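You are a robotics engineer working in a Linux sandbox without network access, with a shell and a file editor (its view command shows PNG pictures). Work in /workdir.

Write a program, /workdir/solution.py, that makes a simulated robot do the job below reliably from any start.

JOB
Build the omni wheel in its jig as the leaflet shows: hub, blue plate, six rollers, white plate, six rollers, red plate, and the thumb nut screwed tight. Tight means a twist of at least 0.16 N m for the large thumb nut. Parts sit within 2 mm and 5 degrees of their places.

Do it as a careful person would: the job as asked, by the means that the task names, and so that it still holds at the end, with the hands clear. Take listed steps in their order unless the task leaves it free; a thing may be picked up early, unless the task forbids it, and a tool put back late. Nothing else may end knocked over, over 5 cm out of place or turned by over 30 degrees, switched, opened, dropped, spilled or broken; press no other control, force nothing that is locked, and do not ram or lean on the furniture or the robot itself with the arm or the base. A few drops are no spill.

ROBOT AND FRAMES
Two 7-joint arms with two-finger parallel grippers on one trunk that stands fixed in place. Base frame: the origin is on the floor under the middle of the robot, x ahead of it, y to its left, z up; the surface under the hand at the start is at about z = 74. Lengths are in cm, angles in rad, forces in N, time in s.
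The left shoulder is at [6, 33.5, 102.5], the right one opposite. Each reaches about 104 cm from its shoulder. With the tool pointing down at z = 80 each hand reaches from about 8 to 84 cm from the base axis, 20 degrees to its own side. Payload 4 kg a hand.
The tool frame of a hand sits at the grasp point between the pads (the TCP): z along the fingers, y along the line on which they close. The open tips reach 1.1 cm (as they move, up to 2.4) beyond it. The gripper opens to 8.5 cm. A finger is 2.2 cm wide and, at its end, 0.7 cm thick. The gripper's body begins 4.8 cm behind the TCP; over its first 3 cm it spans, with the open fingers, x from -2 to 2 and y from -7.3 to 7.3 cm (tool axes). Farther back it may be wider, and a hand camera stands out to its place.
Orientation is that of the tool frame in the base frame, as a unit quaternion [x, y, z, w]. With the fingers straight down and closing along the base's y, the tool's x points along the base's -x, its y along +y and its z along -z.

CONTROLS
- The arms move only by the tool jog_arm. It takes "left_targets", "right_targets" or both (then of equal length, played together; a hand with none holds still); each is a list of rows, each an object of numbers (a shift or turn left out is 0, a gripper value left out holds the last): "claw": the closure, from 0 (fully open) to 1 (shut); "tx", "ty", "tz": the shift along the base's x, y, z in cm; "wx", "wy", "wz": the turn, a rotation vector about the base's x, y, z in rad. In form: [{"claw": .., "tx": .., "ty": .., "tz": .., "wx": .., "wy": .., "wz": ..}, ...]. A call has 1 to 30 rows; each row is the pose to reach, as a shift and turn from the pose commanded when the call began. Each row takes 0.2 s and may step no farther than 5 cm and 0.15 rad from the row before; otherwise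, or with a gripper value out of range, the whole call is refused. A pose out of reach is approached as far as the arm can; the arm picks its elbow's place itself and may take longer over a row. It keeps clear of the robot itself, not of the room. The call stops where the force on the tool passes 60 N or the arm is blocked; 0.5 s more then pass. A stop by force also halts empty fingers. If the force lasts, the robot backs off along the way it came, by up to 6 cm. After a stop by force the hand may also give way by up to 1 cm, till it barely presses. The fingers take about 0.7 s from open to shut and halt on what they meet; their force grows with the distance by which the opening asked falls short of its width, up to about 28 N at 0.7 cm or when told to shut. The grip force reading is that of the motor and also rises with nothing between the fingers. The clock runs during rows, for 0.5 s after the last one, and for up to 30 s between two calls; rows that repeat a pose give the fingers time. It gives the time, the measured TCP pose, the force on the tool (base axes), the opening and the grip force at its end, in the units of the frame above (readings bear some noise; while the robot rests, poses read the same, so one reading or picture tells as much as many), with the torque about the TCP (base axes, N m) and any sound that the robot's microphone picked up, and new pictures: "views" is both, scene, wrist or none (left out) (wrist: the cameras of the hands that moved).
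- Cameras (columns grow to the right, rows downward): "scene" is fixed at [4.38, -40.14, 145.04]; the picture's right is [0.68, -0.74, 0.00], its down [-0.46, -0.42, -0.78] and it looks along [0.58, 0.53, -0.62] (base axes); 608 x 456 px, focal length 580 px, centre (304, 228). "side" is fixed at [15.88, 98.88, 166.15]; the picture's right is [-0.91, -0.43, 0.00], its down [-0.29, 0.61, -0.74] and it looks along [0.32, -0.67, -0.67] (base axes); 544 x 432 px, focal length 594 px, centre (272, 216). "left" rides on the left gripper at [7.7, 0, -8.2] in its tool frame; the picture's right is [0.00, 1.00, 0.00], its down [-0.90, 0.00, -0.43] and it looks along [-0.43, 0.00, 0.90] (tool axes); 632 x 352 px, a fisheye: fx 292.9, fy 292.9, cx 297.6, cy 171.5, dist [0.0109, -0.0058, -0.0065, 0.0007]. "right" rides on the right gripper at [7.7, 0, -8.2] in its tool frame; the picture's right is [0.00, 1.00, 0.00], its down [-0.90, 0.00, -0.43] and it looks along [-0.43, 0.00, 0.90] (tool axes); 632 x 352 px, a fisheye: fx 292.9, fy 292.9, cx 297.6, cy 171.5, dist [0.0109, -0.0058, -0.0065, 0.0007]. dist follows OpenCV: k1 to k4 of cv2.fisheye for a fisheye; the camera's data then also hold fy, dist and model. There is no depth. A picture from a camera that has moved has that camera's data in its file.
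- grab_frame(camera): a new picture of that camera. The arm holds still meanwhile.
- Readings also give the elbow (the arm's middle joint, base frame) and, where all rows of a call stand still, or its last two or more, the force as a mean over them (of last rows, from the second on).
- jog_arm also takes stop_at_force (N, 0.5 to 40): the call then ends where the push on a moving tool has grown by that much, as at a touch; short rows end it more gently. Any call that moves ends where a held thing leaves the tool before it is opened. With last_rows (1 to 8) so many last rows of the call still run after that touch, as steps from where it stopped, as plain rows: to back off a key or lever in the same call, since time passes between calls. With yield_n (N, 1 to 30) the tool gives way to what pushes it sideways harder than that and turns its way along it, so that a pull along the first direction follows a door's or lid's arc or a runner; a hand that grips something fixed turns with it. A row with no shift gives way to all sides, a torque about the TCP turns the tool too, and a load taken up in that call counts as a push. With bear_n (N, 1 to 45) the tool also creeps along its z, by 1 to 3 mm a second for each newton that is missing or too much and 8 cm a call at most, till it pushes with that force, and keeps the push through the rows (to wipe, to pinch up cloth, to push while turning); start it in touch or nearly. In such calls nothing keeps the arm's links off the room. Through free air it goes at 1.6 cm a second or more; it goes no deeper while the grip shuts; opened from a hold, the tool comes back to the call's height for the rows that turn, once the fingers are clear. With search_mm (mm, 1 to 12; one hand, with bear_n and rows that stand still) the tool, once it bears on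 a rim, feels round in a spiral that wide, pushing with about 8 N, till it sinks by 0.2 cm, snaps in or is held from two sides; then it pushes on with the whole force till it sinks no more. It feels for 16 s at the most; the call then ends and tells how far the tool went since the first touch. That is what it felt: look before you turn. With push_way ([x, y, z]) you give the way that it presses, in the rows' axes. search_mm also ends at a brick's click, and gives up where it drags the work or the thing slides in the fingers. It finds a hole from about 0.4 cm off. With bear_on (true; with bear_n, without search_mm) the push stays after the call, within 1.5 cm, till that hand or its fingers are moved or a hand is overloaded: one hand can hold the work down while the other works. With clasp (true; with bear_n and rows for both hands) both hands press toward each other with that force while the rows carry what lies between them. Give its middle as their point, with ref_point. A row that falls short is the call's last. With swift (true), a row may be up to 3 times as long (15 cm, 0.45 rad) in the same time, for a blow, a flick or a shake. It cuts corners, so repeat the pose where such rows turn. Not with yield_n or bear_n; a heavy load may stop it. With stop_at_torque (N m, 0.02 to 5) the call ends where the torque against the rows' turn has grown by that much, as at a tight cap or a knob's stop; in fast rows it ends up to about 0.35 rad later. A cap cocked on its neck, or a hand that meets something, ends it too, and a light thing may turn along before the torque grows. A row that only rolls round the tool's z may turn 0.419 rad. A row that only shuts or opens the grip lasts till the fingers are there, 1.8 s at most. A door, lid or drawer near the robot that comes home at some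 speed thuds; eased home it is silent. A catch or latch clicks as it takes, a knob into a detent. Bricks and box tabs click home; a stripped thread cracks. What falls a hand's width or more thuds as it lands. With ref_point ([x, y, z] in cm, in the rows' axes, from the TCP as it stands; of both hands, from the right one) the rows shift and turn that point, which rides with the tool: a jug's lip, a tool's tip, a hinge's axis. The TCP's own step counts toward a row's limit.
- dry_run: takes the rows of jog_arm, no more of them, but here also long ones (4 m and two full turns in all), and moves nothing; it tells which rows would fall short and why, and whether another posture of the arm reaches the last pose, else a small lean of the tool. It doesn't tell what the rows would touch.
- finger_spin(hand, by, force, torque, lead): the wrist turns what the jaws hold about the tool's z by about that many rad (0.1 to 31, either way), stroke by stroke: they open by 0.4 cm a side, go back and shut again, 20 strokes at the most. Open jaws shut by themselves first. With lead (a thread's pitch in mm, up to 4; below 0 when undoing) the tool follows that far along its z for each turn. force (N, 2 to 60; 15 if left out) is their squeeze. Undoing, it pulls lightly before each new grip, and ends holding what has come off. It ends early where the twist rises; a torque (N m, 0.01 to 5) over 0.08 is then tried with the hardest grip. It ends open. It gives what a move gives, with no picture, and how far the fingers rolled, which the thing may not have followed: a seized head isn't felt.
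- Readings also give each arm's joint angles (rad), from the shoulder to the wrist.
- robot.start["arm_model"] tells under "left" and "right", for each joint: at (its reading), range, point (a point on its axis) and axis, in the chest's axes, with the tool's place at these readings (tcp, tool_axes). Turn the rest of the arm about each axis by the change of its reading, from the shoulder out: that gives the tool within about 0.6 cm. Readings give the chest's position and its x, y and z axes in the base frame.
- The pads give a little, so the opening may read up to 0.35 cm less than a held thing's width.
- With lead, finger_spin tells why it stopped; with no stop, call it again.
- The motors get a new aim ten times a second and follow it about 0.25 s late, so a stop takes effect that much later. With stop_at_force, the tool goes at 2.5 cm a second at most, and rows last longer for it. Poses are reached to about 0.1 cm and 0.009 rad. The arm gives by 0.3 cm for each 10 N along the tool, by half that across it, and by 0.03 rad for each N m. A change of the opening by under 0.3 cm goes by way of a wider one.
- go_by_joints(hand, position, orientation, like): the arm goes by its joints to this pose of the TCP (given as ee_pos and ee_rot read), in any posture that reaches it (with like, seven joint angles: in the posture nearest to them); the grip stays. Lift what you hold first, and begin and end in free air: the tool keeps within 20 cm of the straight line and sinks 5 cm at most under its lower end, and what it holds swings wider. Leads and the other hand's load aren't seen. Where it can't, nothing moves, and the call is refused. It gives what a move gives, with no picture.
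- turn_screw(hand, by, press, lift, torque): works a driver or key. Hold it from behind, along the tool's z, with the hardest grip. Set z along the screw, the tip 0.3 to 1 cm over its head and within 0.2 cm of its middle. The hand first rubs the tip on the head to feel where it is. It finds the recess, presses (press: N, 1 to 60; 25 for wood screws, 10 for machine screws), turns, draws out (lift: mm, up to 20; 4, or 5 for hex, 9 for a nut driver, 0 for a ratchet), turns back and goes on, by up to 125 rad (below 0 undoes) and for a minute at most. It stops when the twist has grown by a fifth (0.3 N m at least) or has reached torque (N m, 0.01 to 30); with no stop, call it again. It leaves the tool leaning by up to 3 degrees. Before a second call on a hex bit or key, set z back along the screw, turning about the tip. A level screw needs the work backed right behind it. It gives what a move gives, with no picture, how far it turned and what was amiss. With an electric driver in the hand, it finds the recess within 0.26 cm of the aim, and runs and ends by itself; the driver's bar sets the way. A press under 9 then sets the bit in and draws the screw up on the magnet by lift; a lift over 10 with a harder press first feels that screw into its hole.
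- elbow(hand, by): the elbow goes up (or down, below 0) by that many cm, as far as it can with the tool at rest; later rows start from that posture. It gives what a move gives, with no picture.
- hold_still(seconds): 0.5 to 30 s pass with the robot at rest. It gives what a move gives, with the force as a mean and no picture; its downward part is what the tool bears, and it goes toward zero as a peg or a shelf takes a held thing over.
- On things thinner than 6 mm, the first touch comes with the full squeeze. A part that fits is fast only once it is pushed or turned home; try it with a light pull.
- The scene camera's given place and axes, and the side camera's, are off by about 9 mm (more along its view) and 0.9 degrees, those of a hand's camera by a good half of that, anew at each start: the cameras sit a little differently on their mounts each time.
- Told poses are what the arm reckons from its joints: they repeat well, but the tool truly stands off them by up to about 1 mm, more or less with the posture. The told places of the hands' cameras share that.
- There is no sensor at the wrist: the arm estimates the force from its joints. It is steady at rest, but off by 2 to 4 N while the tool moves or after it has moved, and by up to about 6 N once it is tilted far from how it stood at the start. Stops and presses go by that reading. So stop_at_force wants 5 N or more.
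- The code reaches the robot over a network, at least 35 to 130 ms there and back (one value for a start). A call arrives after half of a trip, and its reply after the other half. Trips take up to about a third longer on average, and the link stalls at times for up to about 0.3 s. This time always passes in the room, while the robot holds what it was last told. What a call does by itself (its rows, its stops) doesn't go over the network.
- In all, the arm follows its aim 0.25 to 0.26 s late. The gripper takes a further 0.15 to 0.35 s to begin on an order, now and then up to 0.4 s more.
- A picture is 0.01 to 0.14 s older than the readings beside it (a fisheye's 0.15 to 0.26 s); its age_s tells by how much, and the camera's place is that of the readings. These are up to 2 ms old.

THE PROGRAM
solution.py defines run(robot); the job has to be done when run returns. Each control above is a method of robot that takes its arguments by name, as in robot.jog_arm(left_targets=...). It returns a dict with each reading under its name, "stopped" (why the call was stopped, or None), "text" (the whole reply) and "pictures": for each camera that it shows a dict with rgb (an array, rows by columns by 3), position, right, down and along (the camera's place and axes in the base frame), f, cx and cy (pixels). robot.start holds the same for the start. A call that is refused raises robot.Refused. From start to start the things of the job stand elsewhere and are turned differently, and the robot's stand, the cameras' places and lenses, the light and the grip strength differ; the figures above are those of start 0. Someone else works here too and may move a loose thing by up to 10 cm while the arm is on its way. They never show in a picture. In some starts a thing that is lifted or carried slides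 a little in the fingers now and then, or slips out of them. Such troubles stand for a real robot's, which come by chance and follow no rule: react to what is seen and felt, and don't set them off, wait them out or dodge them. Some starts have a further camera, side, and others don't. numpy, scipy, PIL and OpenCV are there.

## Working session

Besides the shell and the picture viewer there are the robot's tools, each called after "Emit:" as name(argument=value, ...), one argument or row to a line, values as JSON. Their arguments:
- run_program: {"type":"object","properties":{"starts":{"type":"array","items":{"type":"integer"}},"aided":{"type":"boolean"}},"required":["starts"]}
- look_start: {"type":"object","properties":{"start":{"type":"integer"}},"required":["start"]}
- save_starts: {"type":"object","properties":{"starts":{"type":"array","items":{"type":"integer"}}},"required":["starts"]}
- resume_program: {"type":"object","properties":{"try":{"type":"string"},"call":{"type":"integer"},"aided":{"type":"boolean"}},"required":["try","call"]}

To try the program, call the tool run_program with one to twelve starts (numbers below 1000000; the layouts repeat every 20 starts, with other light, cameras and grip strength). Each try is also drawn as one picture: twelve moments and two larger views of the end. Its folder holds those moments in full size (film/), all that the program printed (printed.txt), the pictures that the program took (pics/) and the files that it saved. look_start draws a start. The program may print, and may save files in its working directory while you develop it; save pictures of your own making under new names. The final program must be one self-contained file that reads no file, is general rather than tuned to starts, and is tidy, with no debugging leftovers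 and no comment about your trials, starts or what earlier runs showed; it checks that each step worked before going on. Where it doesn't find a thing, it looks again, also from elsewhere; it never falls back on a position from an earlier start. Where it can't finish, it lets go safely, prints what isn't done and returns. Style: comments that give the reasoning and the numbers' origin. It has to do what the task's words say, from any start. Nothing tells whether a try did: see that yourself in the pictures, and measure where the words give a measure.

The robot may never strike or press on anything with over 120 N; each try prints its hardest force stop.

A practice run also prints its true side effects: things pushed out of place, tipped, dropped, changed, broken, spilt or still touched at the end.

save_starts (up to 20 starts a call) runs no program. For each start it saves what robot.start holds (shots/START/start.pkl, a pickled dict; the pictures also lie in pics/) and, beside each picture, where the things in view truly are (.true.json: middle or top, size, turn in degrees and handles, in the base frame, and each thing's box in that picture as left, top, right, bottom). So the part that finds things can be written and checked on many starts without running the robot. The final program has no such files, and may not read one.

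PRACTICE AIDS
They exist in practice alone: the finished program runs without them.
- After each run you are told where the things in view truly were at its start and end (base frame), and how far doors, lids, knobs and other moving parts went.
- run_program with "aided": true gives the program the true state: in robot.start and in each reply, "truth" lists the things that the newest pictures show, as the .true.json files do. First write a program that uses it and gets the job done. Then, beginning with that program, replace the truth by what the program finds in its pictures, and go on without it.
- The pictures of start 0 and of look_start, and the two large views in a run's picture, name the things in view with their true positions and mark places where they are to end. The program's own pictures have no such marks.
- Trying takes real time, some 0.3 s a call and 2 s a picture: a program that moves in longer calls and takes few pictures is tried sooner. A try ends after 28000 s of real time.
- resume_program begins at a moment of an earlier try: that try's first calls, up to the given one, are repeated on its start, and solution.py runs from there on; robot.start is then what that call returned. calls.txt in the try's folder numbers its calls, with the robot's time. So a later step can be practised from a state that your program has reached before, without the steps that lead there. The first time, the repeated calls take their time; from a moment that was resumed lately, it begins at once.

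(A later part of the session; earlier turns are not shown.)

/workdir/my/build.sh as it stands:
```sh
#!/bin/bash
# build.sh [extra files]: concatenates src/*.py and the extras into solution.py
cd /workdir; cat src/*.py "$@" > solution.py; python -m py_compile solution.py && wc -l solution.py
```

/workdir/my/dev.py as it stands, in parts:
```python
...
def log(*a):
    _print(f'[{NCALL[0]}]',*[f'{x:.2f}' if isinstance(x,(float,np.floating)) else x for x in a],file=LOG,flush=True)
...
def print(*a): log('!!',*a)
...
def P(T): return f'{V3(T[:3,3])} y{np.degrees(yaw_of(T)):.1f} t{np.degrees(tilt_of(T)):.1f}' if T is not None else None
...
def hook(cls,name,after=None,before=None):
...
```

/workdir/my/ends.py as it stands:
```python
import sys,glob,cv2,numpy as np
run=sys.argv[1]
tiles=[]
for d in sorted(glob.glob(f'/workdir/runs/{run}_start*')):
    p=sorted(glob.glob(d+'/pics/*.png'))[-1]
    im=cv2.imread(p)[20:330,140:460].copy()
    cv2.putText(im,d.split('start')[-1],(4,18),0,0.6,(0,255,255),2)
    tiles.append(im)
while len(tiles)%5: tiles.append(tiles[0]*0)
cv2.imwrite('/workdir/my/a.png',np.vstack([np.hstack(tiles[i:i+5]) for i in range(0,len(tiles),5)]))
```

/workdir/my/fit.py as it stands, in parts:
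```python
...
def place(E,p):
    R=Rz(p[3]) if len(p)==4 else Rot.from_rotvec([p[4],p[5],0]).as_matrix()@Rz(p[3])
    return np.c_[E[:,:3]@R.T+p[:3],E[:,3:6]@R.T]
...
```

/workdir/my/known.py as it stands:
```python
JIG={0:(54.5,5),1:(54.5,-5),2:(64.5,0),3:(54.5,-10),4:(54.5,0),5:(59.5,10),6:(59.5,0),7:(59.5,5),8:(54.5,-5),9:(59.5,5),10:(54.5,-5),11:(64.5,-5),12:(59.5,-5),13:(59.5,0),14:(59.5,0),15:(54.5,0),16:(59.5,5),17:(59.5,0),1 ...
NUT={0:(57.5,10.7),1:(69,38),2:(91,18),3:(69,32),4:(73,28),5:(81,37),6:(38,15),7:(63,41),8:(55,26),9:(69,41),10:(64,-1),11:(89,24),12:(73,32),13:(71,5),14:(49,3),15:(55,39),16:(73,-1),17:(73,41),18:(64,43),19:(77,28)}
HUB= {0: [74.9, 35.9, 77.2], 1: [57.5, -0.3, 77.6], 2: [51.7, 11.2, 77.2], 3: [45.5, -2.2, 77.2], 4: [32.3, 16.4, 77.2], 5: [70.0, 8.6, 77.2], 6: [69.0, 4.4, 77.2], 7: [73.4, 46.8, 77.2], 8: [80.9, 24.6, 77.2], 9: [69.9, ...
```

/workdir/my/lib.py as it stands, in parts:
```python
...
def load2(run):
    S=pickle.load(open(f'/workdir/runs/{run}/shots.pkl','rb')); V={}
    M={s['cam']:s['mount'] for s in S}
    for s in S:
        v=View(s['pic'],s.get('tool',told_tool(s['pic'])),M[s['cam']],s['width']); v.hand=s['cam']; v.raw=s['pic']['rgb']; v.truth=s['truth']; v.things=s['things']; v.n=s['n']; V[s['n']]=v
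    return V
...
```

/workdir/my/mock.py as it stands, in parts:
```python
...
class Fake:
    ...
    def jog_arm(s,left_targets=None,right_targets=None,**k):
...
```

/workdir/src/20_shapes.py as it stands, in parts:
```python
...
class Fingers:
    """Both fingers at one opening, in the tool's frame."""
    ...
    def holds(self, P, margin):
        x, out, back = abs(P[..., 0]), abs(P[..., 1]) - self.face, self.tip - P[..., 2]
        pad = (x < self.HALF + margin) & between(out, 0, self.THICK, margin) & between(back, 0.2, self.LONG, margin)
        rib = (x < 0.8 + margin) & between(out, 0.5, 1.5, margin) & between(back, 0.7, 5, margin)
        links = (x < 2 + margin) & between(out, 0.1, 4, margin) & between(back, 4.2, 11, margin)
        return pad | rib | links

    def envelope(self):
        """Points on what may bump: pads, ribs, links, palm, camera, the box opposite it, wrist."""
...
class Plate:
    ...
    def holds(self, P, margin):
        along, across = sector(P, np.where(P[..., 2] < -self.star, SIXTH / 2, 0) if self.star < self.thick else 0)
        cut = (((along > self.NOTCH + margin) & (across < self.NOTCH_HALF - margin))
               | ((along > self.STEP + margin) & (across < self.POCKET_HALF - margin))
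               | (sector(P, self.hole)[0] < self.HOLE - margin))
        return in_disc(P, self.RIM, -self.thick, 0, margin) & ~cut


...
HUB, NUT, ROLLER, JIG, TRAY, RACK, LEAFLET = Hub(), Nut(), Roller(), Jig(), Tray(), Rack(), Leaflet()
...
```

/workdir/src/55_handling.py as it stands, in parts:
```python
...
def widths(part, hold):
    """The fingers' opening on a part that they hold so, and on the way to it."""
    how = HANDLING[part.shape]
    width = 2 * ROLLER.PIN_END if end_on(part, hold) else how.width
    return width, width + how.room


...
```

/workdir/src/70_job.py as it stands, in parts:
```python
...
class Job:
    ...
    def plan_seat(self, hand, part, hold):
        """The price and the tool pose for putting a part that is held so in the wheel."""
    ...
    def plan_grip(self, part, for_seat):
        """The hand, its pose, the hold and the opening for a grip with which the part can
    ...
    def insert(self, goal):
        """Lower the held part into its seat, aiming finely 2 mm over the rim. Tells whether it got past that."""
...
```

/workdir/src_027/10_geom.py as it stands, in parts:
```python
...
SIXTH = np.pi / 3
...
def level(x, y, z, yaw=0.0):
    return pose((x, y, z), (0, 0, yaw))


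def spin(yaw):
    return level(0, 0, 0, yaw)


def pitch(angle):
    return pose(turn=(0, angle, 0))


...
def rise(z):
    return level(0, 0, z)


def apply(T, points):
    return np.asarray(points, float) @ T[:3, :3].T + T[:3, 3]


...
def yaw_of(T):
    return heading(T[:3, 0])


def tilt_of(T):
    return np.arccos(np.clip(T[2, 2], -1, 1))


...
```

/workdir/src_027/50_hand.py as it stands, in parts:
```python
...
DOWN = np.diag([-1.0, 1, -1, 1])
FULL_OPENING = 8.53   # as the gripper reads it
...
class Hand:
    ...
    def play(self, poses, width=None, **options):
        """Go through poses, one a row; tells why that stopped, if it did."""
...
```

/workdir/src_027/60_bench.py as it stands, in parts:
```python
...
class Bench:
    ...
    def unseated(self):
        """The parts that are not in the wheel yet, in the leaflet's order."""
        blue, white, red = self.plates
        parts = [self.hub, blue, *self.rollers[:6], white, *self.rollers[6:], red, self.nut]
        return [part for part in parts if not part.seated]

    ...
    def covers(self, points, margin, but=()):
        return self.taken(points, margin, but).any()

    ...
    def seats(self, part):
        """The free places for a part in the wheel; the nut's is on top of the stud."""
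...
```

```bash
cd /workdir/my && cat > u4.py <<'E'
# planning statistics for parts that lie against things
from mock import *
def mkjob(i,stage):
    R=Fake(i); j=Job(R); R.job=j; b=j.bench
    for t in b.things: t.place,t.lost=R.W[t.name].copy(),False
    for h in j.hands: h.aim=h.tool=h.home
    for p in b.unseated()[:stage]: p.place=b.seats(p)[0]; p.seated=True; p.racked=False
    return j
def room_of(j,p,grip,hold,op):
    pts=apply(grip,np.vstack([Fingers(w).envelope() for w in (widths(p,hold)[0],op)]))
    return next((m for m in np.arange(0,2,.05) if j.bench.covers(pts,m,[p])),2)
def dense(sh):
    q=np.random.default_rng(0).uniform(-sh.size,sh.size,(400000,3)); return q[sh.holds(q,0)&~sh.holds(q,-.15)][:1500]
def lodge(j,p,rest,rng):
    """slide from a free spot towards the jig or at random till it touches"""
    b=j.bench; pts=dense(p.shape)
    while True:
        a=rng.uniform(0,6.28); T=level(*(b.jig.place[:2,3]+rng.uniform(-16,16,2)),74.03,rng.uniform(0,6.28))@rise(-apply(rest,pts)[:,2].min())@rest
        if b.covers(apply(T,pts),0,[p]): continue
        for k in range(100):
            Q=level(.1*np.cos(a),.1*np.sin(a),0)@T
            if b.covers(apply(Q,pts),0,[p]): return T
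            T=Q
if __name__=='__main__':
  kind=sys.argv[1]; rng=np.random.default_rng(int(sys.argv[2]))
  if kind=='normal':
    for i in range(0,20,3):
        out=[]
        for st in (0,2,3,9,16):
            j=mkjob(i,st); p=j.bench.unseated()[0]; h,g,hold,op=j.plan_grip(p,True); out.append(f'{p.name}:{op:.1f}/{room_of(j,p,g,hold,op):.2f}')
        print(i,*out)
  else:
    for i in range(20):
        out=[]
        for k in range(2):
            j=mkjob(i,dict(hub=0,nut=16,roller=rng.choice([3,6,10,13]))[kind]); p=j.bench.unseated()[0]; p.racked=False
            rest=dict(hub=pitch(HUB.LYING)@spin(SIXTH),nut=pitch(rng.choice([0,np.pi])),roller=rise(0))[kind]
            p.place=lodge(j,p,rest,rng); t=time.time()
            try: h,g,hold,op=j.plan_grip(p,True); out.append(f'op{op:.1f} room{room_of(j,p,g,hold,op):.2f} lean{np.degrees(tilt_of(g@DOWN)):.0f} {time.time()-t:.0f}s')
            except Trouble: out.append(f'NONE {(p.middle-j.bench.jig.place[:3,3]).round(1)} y{np.degrees(yaw_of(p.place)):.0f} t{np.degrees(tilt_of(p.place)):.0f} leaf{apply(inv(j.bench.leaflet.place),p.middle)[0]:.1f}')
        print(i,*out,sep=' | ',flush=True)
E
python u4.py normal 0; (timeout 500 python u4.py hub 1 > o_h.txt &  timeout 500 python u4.py nut 1 > o_n.txt; timeout 300 python u4.py roller 1 > o_r.txt; wait); paste o_h.txt o_n.txt o_r.txt
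```

```text
0 hub:4.6/2.00 roller 1:3.4/0.65 roller 2:3.4/0.65 roller 7:3.4/0.65 thumb nut:5.2/0.25
3 hub:4.6/1.90 roller 1:3.4/0.65 roller 2:3.4/0.65 roller 7:3.4/0.65 thumb nut:5.2/1.90
6 hub:4.6/2.00 roller 1:3.4/0.65 roller 2:3.4/0.65 roller 7:3.4/0.65 thumb nut:5.2/2.00
9 hub:4.6/2.00 roller 1:3.4/0.65 roller 2:3.4/0.65 roller 7:3.4/0.65 thumb nut:5.2/0.75
12 hub:4.6/2.00 roller 1:3.4/0.65 roller 2:3.4/0.65 roller 7:3.4/0.65 thumb nut:5.2/0.10
15 hub:4.6/2.00 roller 1:3.4/0.65 roller 2:3.4/0.65 roller 7:3.4/0.65 thumb nut:5.2/2.00
18 hub:4.6/1.45 roller 1:3.4/0.65 roller 2:3.4/0.65 roller 7:3.4/0.65 thumb nut:5.2/0.55
0 | op4.6 room0.50 lean40 3s | op4.6 room0.35 lean40 4s	0 | NONE [ 6.1 -0.6  0.2] y18 t180 leaf-14.7 | op5.2 room0.35 lean0 0s	0 | op3.4 room0.60 lean0 2s | op3.4 room1.05 lean0 1s
1 | op4.6 room0.25 lean40 2s | op4.6 room1.40 lean50 3s	1 | op5.2 room0.40 lean17 2s | NONE [5.4 0.3 0.4] y-30 t0 leaf-19.6	1 | op3.4 room0.95 lean20 1s | op3.4 room0.60 lean0 3s
2 | op4.6 room0.45 lean40 3s | op2.7 room0.15 lean29 1s	2 | NONE [-5.4 -1.9  0.4] y-38 t0 leaf-17.9 | op4.0 room0.25 lean0 1s	2 | op3.4 room0.35 lean0 3s | op3.0 room0.25 lean29 2s
3 | op4.6 room0.90 lean50 4s | op4.6 room0.35 lean0 3s	3 | op4.0 room0.10 lean50 4s | op5.2 room0.15 lean17 1s	3 | op3.0 room0.40 lean0 1s | op5.7 room0.25 lean11 4s
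4 | op2.7 room0.50 lean50 4s | op4.6 room1.05 lean29 4s	4 | NONE [-5.4  3.3  0.4] y-171 t0 leaf-28.1 | NONE [ 5.4 -0.1  0.4] y111 t0 leaf-17.5	4 | op3.0 room0.35 lean0 2s | op3.4 room0.60 lean0 2s
5 | op2.7 room0.35 lean50 4s | op4.6 room0.50 lean50 4s	5 | NONE [5.4 2.6 0.4] y-143 t0 leaf-12.3 | NONE [5.5 0.1 0.4] y-140 t0 leaf-12.2	5 | op3.0 room0.40 lean0 1s | op3.4 room0.45 lean0 2s
6 | op4.6 room0.55 lean0 2s | op2.7 room0.05 lean40 1s	6 | op5.2 room0.45 lean0 0s | op5.2 room0.35 lean50 2s	6 | op3.4 room0.45 lean0 3s | op3.4 room1.00 lean0 3s
7 | op2.7 room0.35 lean50 5s | op4.6 room1.40 lean0 4s	7 | op5.2 room0.25 lean17 2s | op5.2 room1.10 lean0 0s	7 | op3.4 room0.35 lean11 2s | op3.4 room0.40 lean0 1s
8 | op2.7 room0.90 lean40 4s | op2.7 room0.35 lean50 4s	8 | NONE [-5.4  3.5  0.4] y-70 t0 leaf-30.4 | op5.2 room1.25 lean0 0s	8 | op3.4 room0.35 lean0 3s | op3.4 room0.95 lean0 1s
9 | op2.7 room0.35 lean29 3s | op2.7 room0.05 lean40 1s	9 | op5.2 room0.45 lean0 0s | op5.2 room0.65 lean0 0s	9 | op3.0 room0.35 lean0 4s | op3.0 room0.25 lean20 3s
10 | op2.7 room0.85 lean40 2s | op2.7 room0.25 lean29 1s	10 | NONE [-5.4  2.7  0.4] y144 t0 leaf-27.5 | NONE [-5.4  2.8  0.4] y14 t0 leaf-27.5	10 | op3.4 room0.35 lean0 1s | op3.4 room0.40 lean0 1s
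11 | op2.7 room0.15 lean40 3s | op4.6 room0.90 lean40 3s	11 | op5.2 room0.40 lean17 1s | op5.2 room0.30 lean0 1s	11 | op3.4 room0.45 lean0 1s | op3.4 room0.35 lean11 1s
12 | op4.6 room1.35 lean14 1s | op2.7 room0.50 lean0 1s	12 | op5.2 room0.75 lean50 4s | op5.2 room0.60 lean50 4s	12 | op3.4 room0.95 lean0 2s | op3.4 room0.45 lean0 1s
13 | op4.6 room0.85 lean40 4s | op4.6 room0.65 lean50 2s	13 | op5.2 room0.50 lean0 1s | NONE [6.  5.6 0.2] y-82 t180 leaf-12.5	13 | op3.4 room0.45 lean0 1s | op3.0 room0.15 lean8 4s
14 | op4.6 room0.25 lean29 2s | op2.7 room0.90 lean29 4s	14 | op5.2 room0.70 lean50 5s | op5.2 room0.70 lean0 0s	14 | op3.4 room0.40 lean0 1s | op3.0 room0.25 lean0 1s
15 | op2.7 room0.55 lean0 3s | op4.6 room0.50 lean0 3s	15 | NONE [6.1 5.9 0.2] y-33 t180 leaf-17.9 | op5.2 room0.25 lean0 1s	15 | op5.7 room0.45 lean0 3s | op3.4 room0.40 lean0 3s
16 | NONE [10.7 10.8  1.2] y-113 t100 leaf-14.3 | op4.6 room1.70 lean50 3s	16 | NONE [ 6.1 -1.5  0.2] y-99 t180 leaf-18.9 | NONE [ 5.4 -0.9  0.4] y-179 t0 leaf-19.6	16 | op3.4 room0.40 lean0 3s | op3.0 room0.30 lean0 1s
17 | op4.6 room1.35 lean40 4s | op4.6 room0.50 lean50 3s	17 | op5.2 room0.60 lean50 4s | op5.2 room0.35 lean17 1s	17 | op3.4 room0.45 lean0 1s | op3.4 room0.35 lean0 1s
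18 | op4.6 room0.80 lean29 4s | op2.7 room0.50 lean40 4s	18 | op5.2 room0.40 lean40 3s | op5.2 room0.50 lean0 1s	18 | op3.0 room0.40 lean0 3s | op3.4 room0.45 lean0 1s
19 | op4.6 room1.70 lean0 3s | op4.6 room0.35 lean0 1s	19 | op5.2 room0.70 lean50 3s | op5.2 room0.35 lean17 2s	19 | op3.4 room1.05 lean0 1s | op3.4 room0.55 lean0 1s
```

```bash
cd /workdir && cat > my/stress4.py <<'E'

# ---- stress: deliberate drops of hub and nut
RNG=[]; DROPPED=Counter()
_seat=Job.seat
def seat(self):
    if not RNG: RNG.append(np.random.default_rng(int(abs(self.hands[0].mount[:3,3]).sum()*1e6)))
    h=self.hand; p=h.load; rng=RNG[0]
    if DROPPED[p]<{HUB:2,NUT:2}.get(p.shape,0) and self.plan_seat(h,p,h.hold)[1] is not None:
        DROPPED[p]+=1; play=h.play
        def drop(poses,width=None,**o):
            del h.play; k=int(rng.integers(2,max(3,len(poses)-2))); play(poses[:k]); log('DROP',p.name,k,len(poses),P(p.place))
            h.robot.jog_arm(**{h.side+'_targets':[dict(claw=1-(h.width+.5)/FULL_OPENING)]*2})
            play([h.aim]*3,0); play([h.aim]*3,0); return play(poses[k:])
        h.play=drop
    try: return _seat(self)
    finally: h.__dict__.pop('play',None)
Job.seat=seat
hook(Job,'grasp',before=lambda s,*a:log('opening',s.hand.width))
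E
my/build.sh my/dev.py my/stress4.py; cat my/sm.sh
```

```text
1896 solution.py
python st.py $1 | sed 's/roller /r/g; s/DROP:rol | [0-9]*!r[0-9]*: slip | [0-9]*/D/g; s/spot:rol//g; s/it is not where it was/notthere/g; s/no hand can get at it/nohand/g; s/the grip missed/missed/g; s/the left too/srch/g; s/ | / /g' | cut -c1-900
```

Emit:
run_program(
  starts=[200,202,204,205,207,209,211,214,216,219],
  aided=true,
)

```text
start 200: the program ran to its end; ended at 897 s after 423 calls; force stops 0; side effects: none; picture: runs/030_start200/film.png
truly, at the start (base frame, cm): hex hub middle [74.9, 35.9, 77.2], turned -11.0 degrees; lower plate middle [44.9, 26.3, 76.5], turned -83.0 degrees; roller middle [64.3, -25.9, 76.2], turned 157.0 degrees; roller middle [60.0, -24.0, 76.2], turned 157.0 degrees; roller middle [55.8, -22.2, 76.2], turned 157.0 degrees; roller middle [51.6, -20.4, 76.2], turned 157.0 degrees; roller middle [66.6, -20.3, 76.2], turned 157.0 degrees; roller middle [62.4, -18.5, 76.2], turned 157.0 degrees; middle plate middle [43.2, 39.8, 77.2], turned -83.0 degrees; roller middle [58.2, -16.7, 76.2], turned 157.0 degrees; roller middle [54.0, -14.9, 76.2], turned 157.0 degrees; roller middle [69.0, -14.8, 76.2], turned 157.0 degrees; roller middle [64.8, -13.0, 76.2], turned 157.0 degrees; roller middle [60.6, -11.2, 76.2], turned 157.0 degrees; roller middle [56.4, -9.4, 76.2], turned 157.0 degrees; upper plate middle [57.8, 27.8, 76.4], turned -83.0 degrees
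truly, at the end (base frame, cm): hex hub middle [54.5, 5.0, 77.7], turned -29.0 degrees; lower plate middle [54.5, 5.1, 76.3], turned -90.0 degrees; roller middle [50.1, 2.5, 76.5], turned -150.0 degrees; roller middle [58.9, 7.6, 76.5], turned 30.0 degrees; roller middle [58.9, 2.5, 76.5], turned 150.0 degrees; roller middle [50.1, 7.6, 76.5], turned 151.0 degrees; roller middle [54.5, 10.2, 76.5], turned -90.0 degrees; roller middle [54.5, -0.1, 76.5], turned -90.0 degrees; middle plate middle [54.5, 5.1, 78.0], turned -90.0 degrees; roller middle [59.6, 5.0, 78.9], turned -180.0 degrees; roller middle [49.4, 5.1, 78.9], turned -180.0 degrees; roller middle [57.1, 0.6, 78.9], turned 120.0 degrees; roller middle [57.1, 9.5, 78.9], turned -120.0 degrees; roller middle [51.9, 9.5, 78.9], turned -60.0 degrees; roller middle [52.0, 0.6, 78.9], turned 60.0 degrees; upper plate middle [54.5, 5.1, 79.6], turned -90.0 degrees

start 202: the program ran to its end; ended at 839 s after 396 calls; force stops 0; side effects: none; picture: runs/030_start202/film.png
truly, at the start (base frame, cm): hex hub middle [51.7, 11.2, 77.2], turned 145.0 degrees; lower plate middle [62.8, 17.7, 76.5], turned -90.0 degrees; roller middle [60.3, -29.1, 76.2], turned 145.0 degrees; roller middle [56.6, -26.4, 76.2], turned 145.0 degrees; roller middle [52.8, -23.7, 76.2], turned 145.0 degrees; roller middle [49.1, -21.1, 76.2], turned 145.0 degrees; roller middle [63.8, -24.2, 76.2], turned 145.0 degrees; roller middle [60.1, -21.5, 76.2], turned 145.0 degrees; middle plate middle [62.8, 31.3, 77.2], turned -90.0 degrees; roller middle [56.3, -18.8, 76.2], turned 145.0 degrees; roller middle [52.6, -16.2, 76.2], turned 145.0 degrees; roller middle [67.3, -19.3, 76.2], turned 145.0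 degrees; roller middle [63.5, -16.6, 76.2], turned 145.0 degrees; roller middle [59.8, -14.0, 76.2], turned 145.0 degrees; roller middle [56.0, -11.3, 76.2], turned 145.0 degrees; upper plate middle [75.8, 17.7, 76.4], turned -90.0 degrees
truly, at the end (base frame, cm): hex hub middle [64.5, 0.0, 77.7], turned 150.0 degrees; lower plate middle [64.5, 0.0, 76.3], turned -90.0 degrees; roller middle [69.0, -2.6, 76.5], turned -30.0 degrees; roller middle [60.1, 2.6, 76.5], turned 150.0 degrees; roller middle [60.0, -2.6, 76.5], turned 30.0 degrees; roller middle [64.5, -5.1, 76.5], turned -90.0 degrees; roller middle [64.6, 5.2, 76.5], turned -90.0 degrees; roller middle [69.0, 2.6, 76.5], turned -150.0 degrees; middle plate middle [64.5, 0.0, 78.0], turned -90.0 degrees; roller middle [59.4, 0.0, 78.9], turned -180.0 degrees; roller middle [67.1, -4.5, 78.9], turned 120.0 degrees; roller middle [62.0, 4.5, 78.9], turned 120.0 degrees; roller middle [61.9, -4.5, 78.9], turned 60.0 degrees; roller middle [67.1, 4.5, 78.9], turned -120.0 degrees; roller middle [69.6, 0.0, 78.9], turned 0.0 degrees; upper plate middle [64.5, 0.0, 79.6], turned -90.0 degrees

start 204: the program ran to its end; ended at 764 s after 316 calls; force stops 0; side effects: none; picture: runs/030_start204/film.png
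truly, at the start (base frame, cm): hex hub middle [32.3, 16.4, 77.2], turned 34.0 degrees; lower plate middle [52.8, 17.7, 76.5], turned -90.0 degrees; roller middle [63.9, -26.3, 76.2], turned -171.0 degrees; roller middle [59.4, -27.1, 76.2], turned -171.0 degrees; roller middle [54.9, -27.8, 76.2], turned -171.0 degrees; roller middle [50.3, -28.6, 76.2], turned -171.0 degrees; roller middle [63.0, -20.4, 76.2], turned -171.0 degrees; roller middle [58.4, -21.2, 76.2], turned -171.0 degrees; middle plate middle [52.8, 31.3, 77.2], turned -90.0 degrees; roller middle [53.9, -21.9, 76.2], turned -171.0 degrees; roller middle [49.4, -22.6, 76.2], turned -171.0 degrees; roller middle [62.0, -14.5, 76.2], turned -171.0 degrees; roller middle [57.5, -15.2, 76.2], turned -171.0 degrees; roller middle [52.9, -16.0, 76.2], turned -171.0 degrees; roller middle [48.4, -16.7, 76.2], turned -171.0 degrees; upper plate middle [65.8, 17.7, 76.4], turned -90.0 degrees
truly, at the end (base frame, cm): hex hub middle [54.5, 0.0, 77.7], turned 30.0 degrees; lower plate middle [54.5, 0.0, 76.3], turned -90.0 degrees; roller middle [58.9, 2.6, 76.5], turned -150.0 degrees; roller middle [50.1, -2.5, 76.5], turned -149.0 degrees; roller middle [54.5, 5.2, 76.5], turned -89.0 degrees; roller middle [54.5, -5.1, 76.5], turned -91.0 degrees; roller middle [59.0, -2.6, 76.5], turned 150.0 degrees; roller middle [50.0, 2.6, 76.5], turned -30.0 degrees; middle plate middle [54.5, 0.0, 78.0], turned -90.0 degrees; roller middle [57.1, 4.5, 78.9], turned -120.0 degrees; roller middle [59.7, 0.0, 78.9], turned 180.0 degrees; roller middle [49.4, 0.0, 78.9], turned 180.0 degrees; roller middle [52.0, -4.4, 78.9], turned -120.0 degrees; roller middle [57.1, -4.4, 78.9], turned -60.0 degrees; roller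 middle [52.0, 4.5, 78.9], turned 119.0 degrees; upper plate middle [54.5, 0.0, 79.6], turned -90.0 degrees

start 205: the program ran to its end; ended at 1245 s after 592 calls; force stops 0; side effects: none; picture: runs/030_start205/film.png
truly, at the start (base frame, cm): hex hub middle [70.0, 8.5, 77.2], turned 63.0 degrees; lower plate middle [49.8, 29.4, 76.5], turned -92.0 degrees; roller middle [61.2, -18.0, 76.2], turned -168.0 degrees; roller middle [56.7, -19.0, 76.2], turned -168.0 degrees; roller middle [52.2, -20.0, 76.2], turned -168.0 degrees; roller middle [47.7, -20.9, 76.2], turned -168.0 degrees; roller middle [59.9, -12.1, 76.2], turned -168.0 degrees; roller middle [55.4, -13.1, 76.2], turned -168.0 degrees; middle plate middle [50.2, 43.0, 77.2], turned -92.0 degrees; roller middle [50.9, -14.1, 76.2], turned -168.0 degrees; roller middle [46.4, -15.1, 76.2], turned -168.0 degrees; roller middle [58.6, -6.3, 76.2], turned -168.0 degrees; roller middle [54.1, -7.3, 76.2], turned -168.0 degrees; roller middle [49.6, -8.2, 76.2], turned -168.0 degrees; roller middle [45.1, -9.2, 76.2], turned -168.0 degrees; upper plate middle [62.8, 29.0, 76.4], turned -92.0 degrees
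truly, at the end (base frame, cm): hex hub middle [59.5, 10.0, 77.7], turned -30.0 degrees; lower plate middle [59.5, 10.0, 76.3], turned -91.0 degrees; roller middle [55.0, 7.5, 76.5], turned -151.0 degrees; roller middle [59.4, 4.9, 76.5], turned 89.0 degrees; roller middle [63.9, 7.4, 76.5], turned 149.0 degrees; roller middle [55.1, 12.7, 76.5], turned 149.0 degrees; roller middle [64.0, 12.6, 76.5], turned -151.0 degrees; roller middle [59.6, 15.2, 76.5], turned -90.0 degrees; middle plate middle [59.5, 10.0, 78.0], turned -151.0 degrees; roller middle [56.8, 5.6, 78.9], turned -120.0 degrees; roller middle [54.3, 10.2, 78.9], turned -1.0 degrees; roller middle [62.0, 5.5, 78.9], turned 119.0 degrees; roller middle [57.0, 14.5, 78.9], turned 119.0 degrees; roller middle [62.1, 14.5, 78.9], turned -122.0 degrees; roller middle [64.7, 9.9, 78.9], turned 179.0 degrees; upper plate middle [59.5, 10.0, 79.6], turned -91.0 degrees

start 207: the program ran to its end; ended at 790 s after 363 calls; force stops 0; side effects: none; picture: runs/030_start207/film.png
truly, at the start (base frame, cm): hex hub middle [73.4, 46.8, 77.2], turned -26.0 degrees; lower plate middle [48.8, 25.1, 76.5], turned -73.0 degrees; roller middle [53.9, -23.3, 76.2], turned 156.0 degrees; roller middle [49.7, -21.4, 76.2], turned 156.0 degrees; roller middle [45.5, -19.5, 76.2], turned 156.0 degrees; roller middle [41.3, -17.7, 76.2], turned 156.0 degrees; roller middle [56.3, -17.8, 76.2], turned 156.0 degrees; roller middle [52.1, -15.9, 76.2], turned 156.0 degrees; middle plate middle [44.8, 38.2, 77.2], turned -73.0 degrees; roller middle [47.9, -14.0, 76.2], turned 156.0 degrees; roller middle [43.7, -12.2, 76.2], turned 156.0 degrees; roller middle [58.8, -12.3, 76.2], turned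 156.0 degrees; roller middle [54.6, -10.4, 76.2], turned 156.0 degrees; roller middle [50.3, -8.6, 76.2], turned 156.0 degrees; roller middle [46.1, -6.7, 76.2], turned 156.0 degrees; upper plate middle [61.2, 28.9, 76.4], turned -73.0 degrees
truly, at the end (base frame, cm): hex hub middle [59.5, 5.0, 77.7], turned -90.0 degrees; lower plate middle [59.5, 5.0, 76.3], turned -90.0 degrees; roller middle [63.9, 2.4, 76.5], turned 150.0 degrees; roller middle [55.0, 7.6, 76.5], turned 150.0 degrees; roller middle [55.0, 2.4, 76.5], turned -150.0 degrees; roller middle [64.0, 7.5, 76.5], turned -151.0 degrees; roller middle [59.5, -0.2, 76.5], turned 90.0 degrees; roller middle [59.5, 10.1, 76.5], turned 90.0 degrees; middle plate middle [59.5, 5.0, 78.0], turned -90.0 degrees; roller middle [54.4, 5.0, 78.9], turned 180.0 degrees; roller middle [64.7, 5.0, 78.9], turned 180.0 degrees; roller middle [62.0, 0.5, 78.9], turned 119.0 degrees; roller middle [56.9, 9.4, 78.9], turned 120.0 degrees; roller middle [62.1, 9.4, 78.9], turned -120.0 degrees; roller middle [56.9, 0.6, 78.9], turned -120.0 degrees; upper plate middle [59.5, 5.0, 79.6], turned -90.0 degrees

start 209: the program ran to its end; ended at 959 s after 429 calls; force stops 0; side effects: none; picture: runs/030_start209/film.png
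truly, at the start (base frame, cm): hex hub middle [69.9, 7.8, 77.2], turned 58.0 degrees; lower plate middle [52.2, 22.7, 76.5], turned -91.0 degrees; roller middle [63.2, -21.6, 76.2], turned -167.0 degrees; roller middle [58.7, -22.7, 76.2], turned -167.0 degrees; roller middle [54.3, -23.7, 76.2], turned -167.0 degrees; roller middle [49.8, -24.7, 76.2], turned -167.0 degrees; roller middle [61.9, -15.8, 76.2], turned -167.0 degrees; roller middle [57.4, -16.8, 76.2], turned -167.0 degrees; middle plate middle [52.4, 36.3, 77.2], turned -91.0 degrees; roller middle [52.9, -17.8, 76.2], turned -167.0 degrees; roller middle [48.4, -18.9, 76.2], turned -167.0 degrees; roller middle [60.5, -9.9, 76.2], turned -167.0 degrees; roller middle [56.1, -11.0, 76.2], turned -167.0 degrees; roller middle [51.6, -12.0, 76.2], turned -167.0 degrees; roller middle [47.1, -13.0, 76.2], turned -167.0 degrees; upper plate middle [65.2, 22.6, 76.4], turned -91.0 degrees
truly, at the end (base frame, cm): hex hub middle [59.5, 5.0, 77.7], turned 30.0 degrees; lower plate middle [59.5, 5.0, 76.3], turned -90.0 degrees; roller middle [63.9, 7.6, 76.5], turned 30.0 degrees; roller middle [55.0, 2.4, 76.5], turned 30.0 degrees; roller middle [59.5, 10.1, 76.5], turned -90.0 degrees; roller middle [59.6, -0.2, 76.5], turned -90.0 degrees; roller middle [64.0, 2.5, 76.5], turned 151.0 degrees; roller middle [55.0, 7.5, 76.5], turned 150.0 degrees; middle plate middle [59.5, 5.0, 78.0], turned -90.0 degrees; roller middle [62.1, 9.4, 78.9], turned -120.0 degrees; roller middle [64.7, 5.1, 78.9], turned -179.0 degrees; roller middle [54.4, 5.0, 78.9], turned -180.0 degrees; roller middle [57.0, 0.6, 78.9], turned -120.0 degrees; roller middle [62.1, 0.6, 78.9], turned -59.0 degrees; roller middle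 [56.9, 9.5, 78.9], turned 121.0 degrees; upper plate middle [59.5, 5.0, 79.6], turned -90.0 degrees

start 211: the program ran to its end; ended at 1101 s after 487 calls; force stops 0; side effects: none; picture: runs/030_start211/film.png
truly, at the start (base frame, cm): hex hub middle [75.8, -3.4, 77.2], turned 90.0 degrees; lower plate middle [54.2, 17.6, 76.5], turned -105.0 degrees; roller middle [66.4, -35.8, 76.2], turned 166.0 degrees; roller middle [61.9, -34.7, 76.2], turned 166.0 degrees; roller middle [57.4, -33.6, 76.2], turned 166.0 degrees; roller middle [53.0, -32.4, 76.2], turned 166.0 degrees; roller middle [67.8, -29.9, 76.2], turned 166.0 degrees; roller middle [63.4, -28.8, 76.2], turned 166.0 degrees; middle plate middle [57.6, 30.7, 77.2], turned -105.0 degrees; roller middle [58.9, -27.7, 76.2], turned 166.0 degrees; roller middle [54.4, -26.6, 76.2], turned 166.0 degrees; roller middle [69.3, -24.1, 76.2], turned 166.0 degrees; roller middle [64.8, -23.0, 76.2], turned 166.0 degrees; roller middle [60.3, -21.9, 76.2], turned 166.0 degrees; roller middle [55.9, -20.8, 76.2], turned 166.0 degrees; upper plate middle [66.8, 14.3, 76.4], turned -105.0 degrees
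truly, at the end (base frame, cm): hex hub middle [64.5, -5.0, 77.7], turned -89.0 degrees; lower plate middle [64.5, -5.0, 76.3], turned -150.0 degrees; roller middle [69.0, -2.4, 76.5], turned -149.0 degrees; roller middle [60.1, -7.5, 76.5], turned -150.0 degrees; roller middle [69.0, -7.5, 76.5], turned -30.0 degrees; roller middle [60.0, -2.4, 76.5], turned 150.0 degrees; roller middle [64.5, 0.2, 76.5], turned -89.0 degrees; roller middle [64.6, -10.1, 76.5], turned -90.0 degrees; middle plate middle [64.5, -5.0, 78.0], turned -90.0 degrees; roller middle [69.7, -5.0, 78.9], turned -180.0 degrees; roller middle [59.4, -5.0, 78.9], turned -180.0 degrees; roller middle [67.1, -0.5, 78.9], turned -120.0 degrees; roller middle [61.9, -9.4, 78.9], turned 60.0 degrees; roller middle [67.1, -9.4, 78.9], turned 120.0 degrees; roller middle [61.9, -0.5, 78.9], turned 120.0 degrees; upper plate middle [64.5, -5.0, 79.6], turned -90.0 degrees

start 214: the program ran to its end; ended at 806 s after 402 calls; force stops 0; side effects: none; picture: runs/030_start214/film.png
truly, at the start (base frame, cm): hex hub middle [72.0, 1.0, 77.2], turned 28.0 degrees; lower plate middle [55.1, 19.1, 76.5], turned -87.0 degrees; roller middle [57.2, -28.1, 76.2], turned 169.0 degrees; roller middle [52.7, -27.3, 76.2], turned 169.0 degrees; roller middle [48.2, -26.4, 76.2], turned 169.0 degrees; roller middle [43.7, -25.6, 76.2], turned 169.0 degrees; roller middle [58.3, -22.2, 76.2], turned 169.0 degrees; roller middle [53.8, -21.4, 76.2], turned 169.0 degrees; middle plate middle [54.4, 32.7, 77.2], turned -87.0 degrees; roller middle [49.3, -20.5, 76.2], turned 169.0 degrees; roller middle [44.8, -19.7, 76.2], turned 169.0 degrees; roller middle [59.5, -16.3, 76.2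], turned 169.0 degrees; roller middle [54.9, -15.5, 76.2], turned 169.0 degrees; roller middle [50.4, -14.6, 76.2], turned 169.0 degrees; roller middle [45.9, -13.8, 76.2], turned 169.0 degrees; upper plate middle [68.1, 19.8, 76.4], turned -87.0 degrees
truly, at the end (base frame, cm): hex hub middle [59.5, 0.0, 77.7], turned 30.0 degrees; lower plate middle [59.5, 0.0, 76.3], turned -90.0 degrees; roller middle [55.1, -2.6, 76.5], turned -150.0 degrees; roller middle [64.0, 2.5, 76.5], turned -150.0 degrees; roller middle [63.9, -2.6, 76.5], turned 150.0 degrees; roller middle [55.1, 2.6, 76.5], turned 150.0 degrees; roller middle [59.5, 5.2, 76.5], turned -90.0 degrees; roller middle [59.5, -5.2, 76.5], turned -90.0 degrees; middle plate middle [59.5, 0.0, 78.0], turned -90.0 degrees; roller middle [64.7, -0.1, 78.9], turned 180.0 degrees; roller middle [54.4, 0.0, 78.9], turned 180.0 degrees; roller middle [62.1, 4.5, 78.9], turned -120.0 degrees; roller middle [62.0, -4.5, 78.9], turned -60.0 degrees; roller middle [57.0, 4.5, 78.9], turned 120.0 degrees; roller middle [57.0, -4.4, 78.9], turned -120.0 degrees; upper plate middle [59.5, 0.0, 79.6], turned -91.0 degrees

start 216: the program ran to its end; ended at 883 s after 406 calls; force stops 0; side effects: none; picture: runs/030_start216/film.png
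truly, at the start (base frame, cm): hex hub middle [49.4, 4.6, 77.2], turned -81.0 degrees; lower plate middle [58.1, 24.7, 76.5], turned -93.0 degrees; roller middle [59.1, -22.6, 76.2], turned 170.0 degrees; roller middle [54.6, -21.8, 76.2], turned 170.0 degrees; roller middle [50.1, -20.9, 76.2], turned 170.0 degrees; roller middle [45.6, -20.1, 76.2], turned 170.0 degrees; roller middle [60.2, -16.7, 76.2], turned 170.0 degrees; roller middle [55.7, -15.9, 76.2], turned 170.0 degrees; middle plate middle [58.8, 38.3, 77.2], turned -93.0 degrees; roller middle [51.2, -15.0, 76.2], turned 170.0 degrees; roller middle [46.7, -14.2, 76.2], turned 170.0 degrees; roller middle [61.3, -10.8, 76.2], turned 170.0 degrees; roller middle [56.8, -10.0, 76.2], turned 170.0 degrees; roller middle [52.3, -9.1, 76.2], turned 170.0 degrees; roller middle [47.8, -8.3, 76.2], turned 170.0 degrees; upper plate middle [71.0, 24.0, 76.4], turned -93.0 degrees
truly, at the end (base frame, cm): hex hub middle [59.5, 5.0, 77.7], turned -30.0 degrees; lower plate middle [59.5, 5.0, 76.3], turned -90.0 degrees; roller middle [55.1, 2.5, 76.5], turned -150.0 degrees; roller middle [64.0, 7.6, 76.5], turned 30.0 degrees; roller middle [64.1, 2.4, 76.5], turned 150.0 degrees; roller middle [55.1, 7.6, 76.5], turned 150.0 degrees; roller middle [59.5, 10.2, 76.5], turned -90.0 degrees; roller middle [59.6, -0.1, 76.5], turned -90.0 degrees; middle plate middle [59.5, 5.0, 78.0], turned -90.0 degrees; roller middle [64.7, 5.1, 78.9], turned 0.0 degrees; roller middle [54.4, 5.0, 78.9], turned 0.0 degrees; roller middle [62.1, 9.5, 78.9], turned -120.0 degrees; roller middle [62.1, 0.6, 78.9], turned -60.0 degrees; roller middle [57.0, 9.4, 78.9], turned 120.0 degrees; roller middle [57.0, 0.5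, 78.9], turned -119.0 degrees; upper plate middle [59.5, 5.0, 79.6], turned -90.0 degrees

start 219: the program ran to its end; ended at 1019 s after 446 calls; force stops 0; side effects: none; picture: runs/030_start219/film.png
truly, at the start (base frame, cm): hex hub middle [69.2, -3.0, 77.2], turned 175.0 degrees; lower plate middle [57.8, 12.7, 76.5], turned -90.0 degrees; roller middle [65.8, -35.2, 76.2], turned 174.0 degrees; roller middle [61.2, -34.8, 76.2], turned 174.0 degrees; roller middle [56.7, -34.3, 76.2], turned 174.0 degrees; roller middle [52.1, -33.9, 76.2], turned 174.0 degrees; roller middle [66.4, -29.3, 76.2], turned 174.0 degrees; roller middle [61.8, -28.8, 76.2], turned 174.0 degrees; middle plate middle [57.8, 26.3, 77.2], turned -90.0 degrees; roller middle [57.2, -28.4, 76.2], turned 174.0 degrees; roller middle [52.7, -27.9, 76.2], turned 174.0 degrees; roller middle [67.0, -23.3, 76.2], turned 174.0 degrees; roller middle [62.4, -22.8, 76.2], turned 174.0 degrees; roller middle [57.8, -22.4, 76.2], turned 174.0 degrees; roller middle [53.3, -21.9, 76.2], turned 174.0 degrees; upper plate middle [70.8, 12.7, 76.4], turned -90.0 degrees
truly, at the end (base frame, cm): hex hub middle [59.5, -5.0, 77.7], turned -30.0 degrees; lower plate middle [59.5, -5.0, 76.3], turned -90.0 degrees; roller middle [64.0, -2.5, 76.5], turned -151.0 degrees; roller middle [55.0, -7.6, 76.5], turned -151.0 degrees; roller middle [63.9, -7.6, 76.5], turned 150.0 degrees; roller middle [55.1, -2.5, 76.5], turned 150.0 degrees; roller middle [59.5, 0.2, 76.5], turned -90.0 degrees; roller middle [59.5, -10.2, 76.5], turned -91.0 degrees; middle plate middle [59.5, -5.0, 78.0], turned -90.0 degrees; roller middle [64.6, -5.0, 78.9], turned 180.0 degrees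; roller middle [54.3, -5.0, 78.9], turned 0.0 degrees; roller middle [62.1, -0.6, 78.9], turned -120.0 degrees; roller middle [56.9, -9.4, 78.9], turned -120.0 degrees; roller middle [62.0, -9.5, 78.9], turned 120.0 degrees; roller middle [57.0, -0.6, 78.9], turned 120.0 degrees; upper plate middle [59.5, -5.0, 79.6], turned -90.0 degrees
```

```bash
cd /workdir; for d in runs/030_*; do echo -n "$(basename $d): "; grep -E "!!|DROP|spot_fallen|aside|opening (2\.|3\.[09]|4\.0)" $d/log.txt | sed -E 's/^\[([0-9]+)\] DROP (hub|thumb nut).*/D\1/; s/^\[[0-9]+\] //; s/.*slipped.*/slip/; s/spot_fallen ([a-z ]+[0-9]*) (True|False) ([0-9.]+) .* t([0-9]+)\.[0-9] ?(err[^ ]*)?.*/\1:\3,t\4\5/; s/aside.*/aside/; s/thumb //; s/opening /op/; s/The wheel is built.*/OK/' | tr '\n' ' '; echo; done; python my/ends.py 030
```

```text
030_start200: aside D34 !! red plate: the grip missed red plate:0.89,t10err(-0,-1,-0) D356 slip nut:0.88,t29 D372 slip nut:0.85,t33 op3.97 !! OK 
030_start202: D24 aside slip nut:0.95,t1 D347 slip nut:0.93,t2 !! OK 
030_start204: D25 slip hub:0.80,t0err(0,-0,0) D265 slip nut:0.84,t45 D281 slip nut:0.89,t0 op3.96 !! OK 
030_start205: D24 slip hub:0.59,t101err(-1,-0,-1) hub:0.55,t101err(-2,-1,1) hub:0.61,t101err(-1,-0,-1) aside aside D100 slip red plate:0.95,t14err(1,0,-0) !! red plate: the grip missed red plate:0.86,t14err(0,-0,0) !! red plate: the grip missed red plate:0.79,t14err(0,0,0) aside D515 slip nut:0.93,t178 slip nut:0.85,t179 aside aside !! nut: it is not where it was nut:0.72,t3 op3.92 D589 slip !! Not done: nut, tightening, straightening 
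030_start207: D24 D293 slip nut:0.91,t0 D308 slip nut:0.93,t0 op3.96 !! OK 
030_start209: D24 !! roller 1: it does not show in its seat roller 1:0.80,t63err(1,-0,0) op2.92 slip red plate:0.96,t14err(0,0,0) D352 slip nut:0.88,t1 !! nut: the grip missed nut:0.81,t1 op3.96 D380 slip nut:0.91,t1 op3.92 !! OK 
030_start211: D25 slip hub:0.65,t124err(-1,-0,0) hub:0.82,t126err(-1,-2,-0) op2.67 aside aside D81 aside D380 slip nut:0.96,t1 D395 slip nut:0.88,t179 aside aside !! nut: it is not where it was nut:0.72,t2 op3.92 op3.95 !! OK 
030_start214: D24 D338 slip nut:0.97,t2 D353 slip nut:0.93,t1 op3.92 !! OK 
030_start216: D24 aside D40 slip hub:0.82,t0err(-0,-1,0) aside D338 slip nut:0.89,t11 D353 slip nut:0.90,t0 op3.96 !! OK 
030_start219: D25 slip hub:0.68,t101err(-1,-2,-2) aside aside D66 aside aside D362 slip nut:0.95,t1 D378 slip nut:0.90,t179 aside aside op4.00 !! OK 
```

```bash
cd /workdir && for s in 200 205 209; do echo "--- $s"; grep -B9 "grip missed" runs/030_start$s/log.txt | grep -v "^--" | cut -c1-150; done
```

```text
--- 200
[284] opening 8.43
[293] settle (0.3,-0.5,-0.8)a(0.0,0.0,0.0) (0.5,-0.5,0.6)a(-0.2,0.3,0.5) (-0.5,-0.3,-0.6)a(-0.4,0.6,0.1) (-0.4,1.0,0.7)a(-0.1,0.8,0.5) (0.7,-0.6,-0.4)
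[294]    > jog_arm stopped in row 3 (left hand): the held thing left the tool
[302] settle (-0.8,0.8,-0.8)a(0.0,0.0,0.0) (0.1,0.6,0.4)a(0.5,-0.5,0.5) (-0.1,-0.6,0.5)a(0.4,-0.8,0.2) (0.1,0.6,-0.7)a(0.5,-0.5,-0.1) (0.2,-0.5,0.8)a(
[305] width 6.79
[311] settle (-0.3,-0.7,-0.1)a(0.0,0.0,0.0) (-0.3,0.6,0.2)a(0.2,0.4,0.1) (-0.3,0.5,0.2)a(0.4,0.1,-0.1) (0.7,-1.0,0.1)a(0.6,-0.2,-0.2) (-0.1,0.2,0.3)a(
[314]    > jog_arm stopped in row 3 (left hand): the held thing left the tool
[315] width 2.11
[317]    > jog_arm stopped in row 8 (left hand): FORCE
[319] !! red plate: the grip missed
--- 205
[356] width 6.77
[363] settle (-0.6,0.3,0.3)a(0.0,0.0,0.0) (0.5,0.6,-0.5)a(0.4,-0.2,-0.2) (-0.2,-0.9,0.6)a(0.1,-0.6,0.1) (-0.3,0.3,-0.4)a(0.2,-0.1,-0.2) (-0.3,0.3,-0.5
[366] width 6.77
[372] settle (0.4,-0.6,0.6)a(0.0,0.0,0.0) (0.4,0.5,-0.4)a(-0.2,0.4,-0.4) (0.3,0.5,-0.5)a(-0.5,0.1,-0.2) (-0.4,-0.9,0.2)a(-0.7,-0.2,0.1) (0.2,0.3,0.5)a
[375] width 6.80
[379] settle (0.3,0.5,0.7)a(0.0,0.0,0.0) (0.2,0.5,0.7)a(-0.2,-0.3,-0.4) (0.1,0.3,-0.5)a(-0.2,-0.5,-0.9)
[382] width 6.88
[393] settle (-0.6,-0.6,-0.2)a(0.0,0.0,0.0) (0.5,0.2,-0.2)a(0.4,0.4,0.1) (0.5,-0.0,-0.2)a(0.0,0.3,0.2) (-0.4,-0.6,-0.1)a(-0.3,0.3,0.4) (-0.4,-0.5,-0.2
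[396] width 6.80
[399] !! red plate: the grip missed
[424] width 6.77
[428] settle (-0.5,0.9,-0.3)a(0.0,0.0,0.0) (0.2,-0.5,-0.1)a(0.3,-0.6,0.2) (0.2,-0.3,-0.2)a(0.2,-0.3,0.2)
[431] width 6.77
[438] settle (-0.3,-0.5,-0.2)a(0.0,0.0,0.0) (0.6,0.5,0.1)a(0.2,0.3,0.1) (-0.5,0.4,-0.1)a(-0.2,0.0,0.1) (0.1,-0.7,0.1)a(0.1,-0.2,0.2) (-0.0,-0.5,-0.1)a
[441] width 6.88
[451] settle (0.1,0.4,0.2)a(0.0,0.0,0.0) (0.2,0.4,0.4)a(-0.1,-0.2,-0.1) (0.1,0.4,0.3)a(-0.2,-0.5,-0.3) (0.1,0.4,0.3)a(-0.3,-0.7,-0.5) (-0.7,-0.2,-0.8)
[454] width 6.77
[462] settle (0.6,0.6,0.3)a(0.0,0.0,0.0) (-0.6,0.1,0.2)a(-0.4,-0.4,-0.2) (-0.5,0.1,0.3)a(-0.0,-0.4,-0.3) (0.7,-0.5,-0.7)a(0.3,-0.5,-0.5) (0.6,0.4,0.4)
[465] width 6.80
[468] !! red plate: the grip missed
--- 209
[354] !! thumb nut: it slipped out of the fingers
[354] == ['thumb nut'] 664s
[360] spot_fallen thumb nut True 0.88 (62.85,18.12,76.18) y-87.6 t1.9 
[360] check thumb nut False 0.88 (-130.6,35.1,-60.4)mm(0.7,1.8,1.7)  twist0.8
[360] == ['thumb nut'] 678s
[364] refine thumb nut 0.96 (62.89,18.11,76.26) y-87.6 t1.5 
[364] grip left lean0 roll0.3 hold(-0.00,0.00,1.39)
[364] opening 5.21
[365]    > jog_arm stopped in row 12 (left hand): FORCE
[367] !! thumb nut: the grip missed
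```

```bash
cd /workdir && grep -nE "red plate|grip (left|right)|aside|held" runs/030_start205/log.txt | sed -n '/== ..red plate/,$p' | head -32 | cut -d: -f2- | cut -c1-130; grep -E "red plate" runs/030_start200/log.txt | cut -c1-120 | head -12; python - <<'E'
import sys; sys.path.insert(0,'my')
from lib import *
for r in ('030_start205','030_start200'): print([n for n in load2(r) if 275<n<500][:26])
E
```

```text
[323] == ['red plate'] 732s
[327] refine red plate 0.98 (62.79,29.01,76.93) y58.4 t0.1 err(-0,0,1) tt0
[327] grip left lean0 roll1.6 hold(-0.00,-0.00,1.17)
[334] == ['red plate'] 749s
[335]    > jog_arm stopped in row 8 (left hand): the held thing left the tool
[335] !! red plate: it slipped out of the fingers
[335] == ['red plate'] 751s
[341] spot_fallen red plate True 0.95 (62.07,25.31,76.53) y-1.2 t14.3 err(1,0,-0) tt14
[341] check red plate False 0.95 (22.6,152.9,-33.5)mm(14.2,-0.1,0.1) err(-25,-153,33) tt14 twist-1.4
[341] == ['red plate'] 766s
[345] refine red plate 0.95 (62.02,25.29,76.56) y-1.2 t14.2 err(0,-0,0) tt14
[345] grip left lean14 roll5.1 hold(-0.00,-0.00,1.17)
[399] !! red plate: the grip missed
[399] == ['red plate'] 841s
[405] spot_fallen red plate True 0.86 (62.60,24.96,76.44) y1.1 t14.4 err(0,-0,0) tt14
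[405] check red plate False 0.86 (28.0,149.5,-34.4)mm(14.4,-0.3,2.5) err(-31,-150,34) tt14 twist-1.4
[405] == ['red plate'] 854s
[409] refine red plate 0.97 (62.64,24.94,76.50) y1.1 t14.1 err(0,-0,1) tt14
[409] grip left lean14 roll2.0 hold(-0.00,-0.00,1.17)
[468] !! red plate: the grip missed
[468] == ['red plate'] 931s
[474] spot_fallen red plate True 0.79 (63.21,24.91,76.44) y3.4 t14.4 err(0,0,0) tt14
[474] check red plate False 0.79 (34.1,149.1,-34.4)mm(14.4,-0.4,4.8) err(-37,-149,34) tt14 twist-1.4
[474] == ['red plate'] 946s
[478] refine red plate 0.96 (63.21,24.91,76.49) y3.3 t14.3 err(0,0,1) tt14
[478] grip left lean14 roll5.2 hold(-0.00,-0.00,1.17)
[487] == ['red plate'] 994s
[489] held 0.92 (-0.0,-0.1,-0.2) (0.3,0.1,0.1) err(-0,0,1) tt0 base 0.45
[497] check red plate True 0.91 (-0.2,0.5,2.2)mm(0.0,-0.0,0.0) err(-0,1,-2) tt0 twist-1.4
[501] grip left lean11 roll5.6 hold(-0.09,0.00,1.40)
[508] aside (42.05,11.14,80.54) y-119.9 t11.5
[512] grip left lean0 roll4.2 hold(-0.00,0.00,1.39)
[17] spot red plate True 0.90 (57.58,27.76,76.98) y6.8 t0.6 err(-2,-0,1) tt0
[279] == ['red plate'] 495s
[284] refine red plate 0.99 (57.69,27.84,76.94) y6.8 t0.3 err(-1,0,1) tt0
[319] !! red plate: the grip missed
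[319] == ['red plate'] 547s
[325] spot_fallen red plate True 0.89 (58.54,26.98,77.12) y6.2 t10.8 err(-0,-1,-0) tt11
[325] check red plate False 0.89 (39.4,219.7,-29.8)mm(8.4,6.9,6.1) err(-41,-221,30) tt11 twist-0.6
[325] == ['red plate'] 560s
[329] refine red plate 0.98 (58.53,27.04,77.16) y6.2 t11.0 err(-0,0,0) tt11
[336] == ['red plate'] 577s
[349] check red plate True 0.94 (-0.1,-0.2,0.4)mm(-0.2,0.1,0.1) err(-1,0,1) tt0 twist-0.6
[416] refine red plate 0.99 (54.49,5.10,80.18) y178.0 t0.2 err(-0,1,1) tt0
[282, 284, 288, 293, 296, 300, 305, 307, 311, 323, 325, 327, 337, 339, 341, 343, 345, 401, 403, 405, 407, 409, 470, 472, 474, 476]
[279, 282, 284, 321, 323, 325, 327, 329, 338, 349, 351, 353, 360, 362, 364, 367, 369, 376, 378, 380, 382, 384, 389, 397, 402, 406]
```

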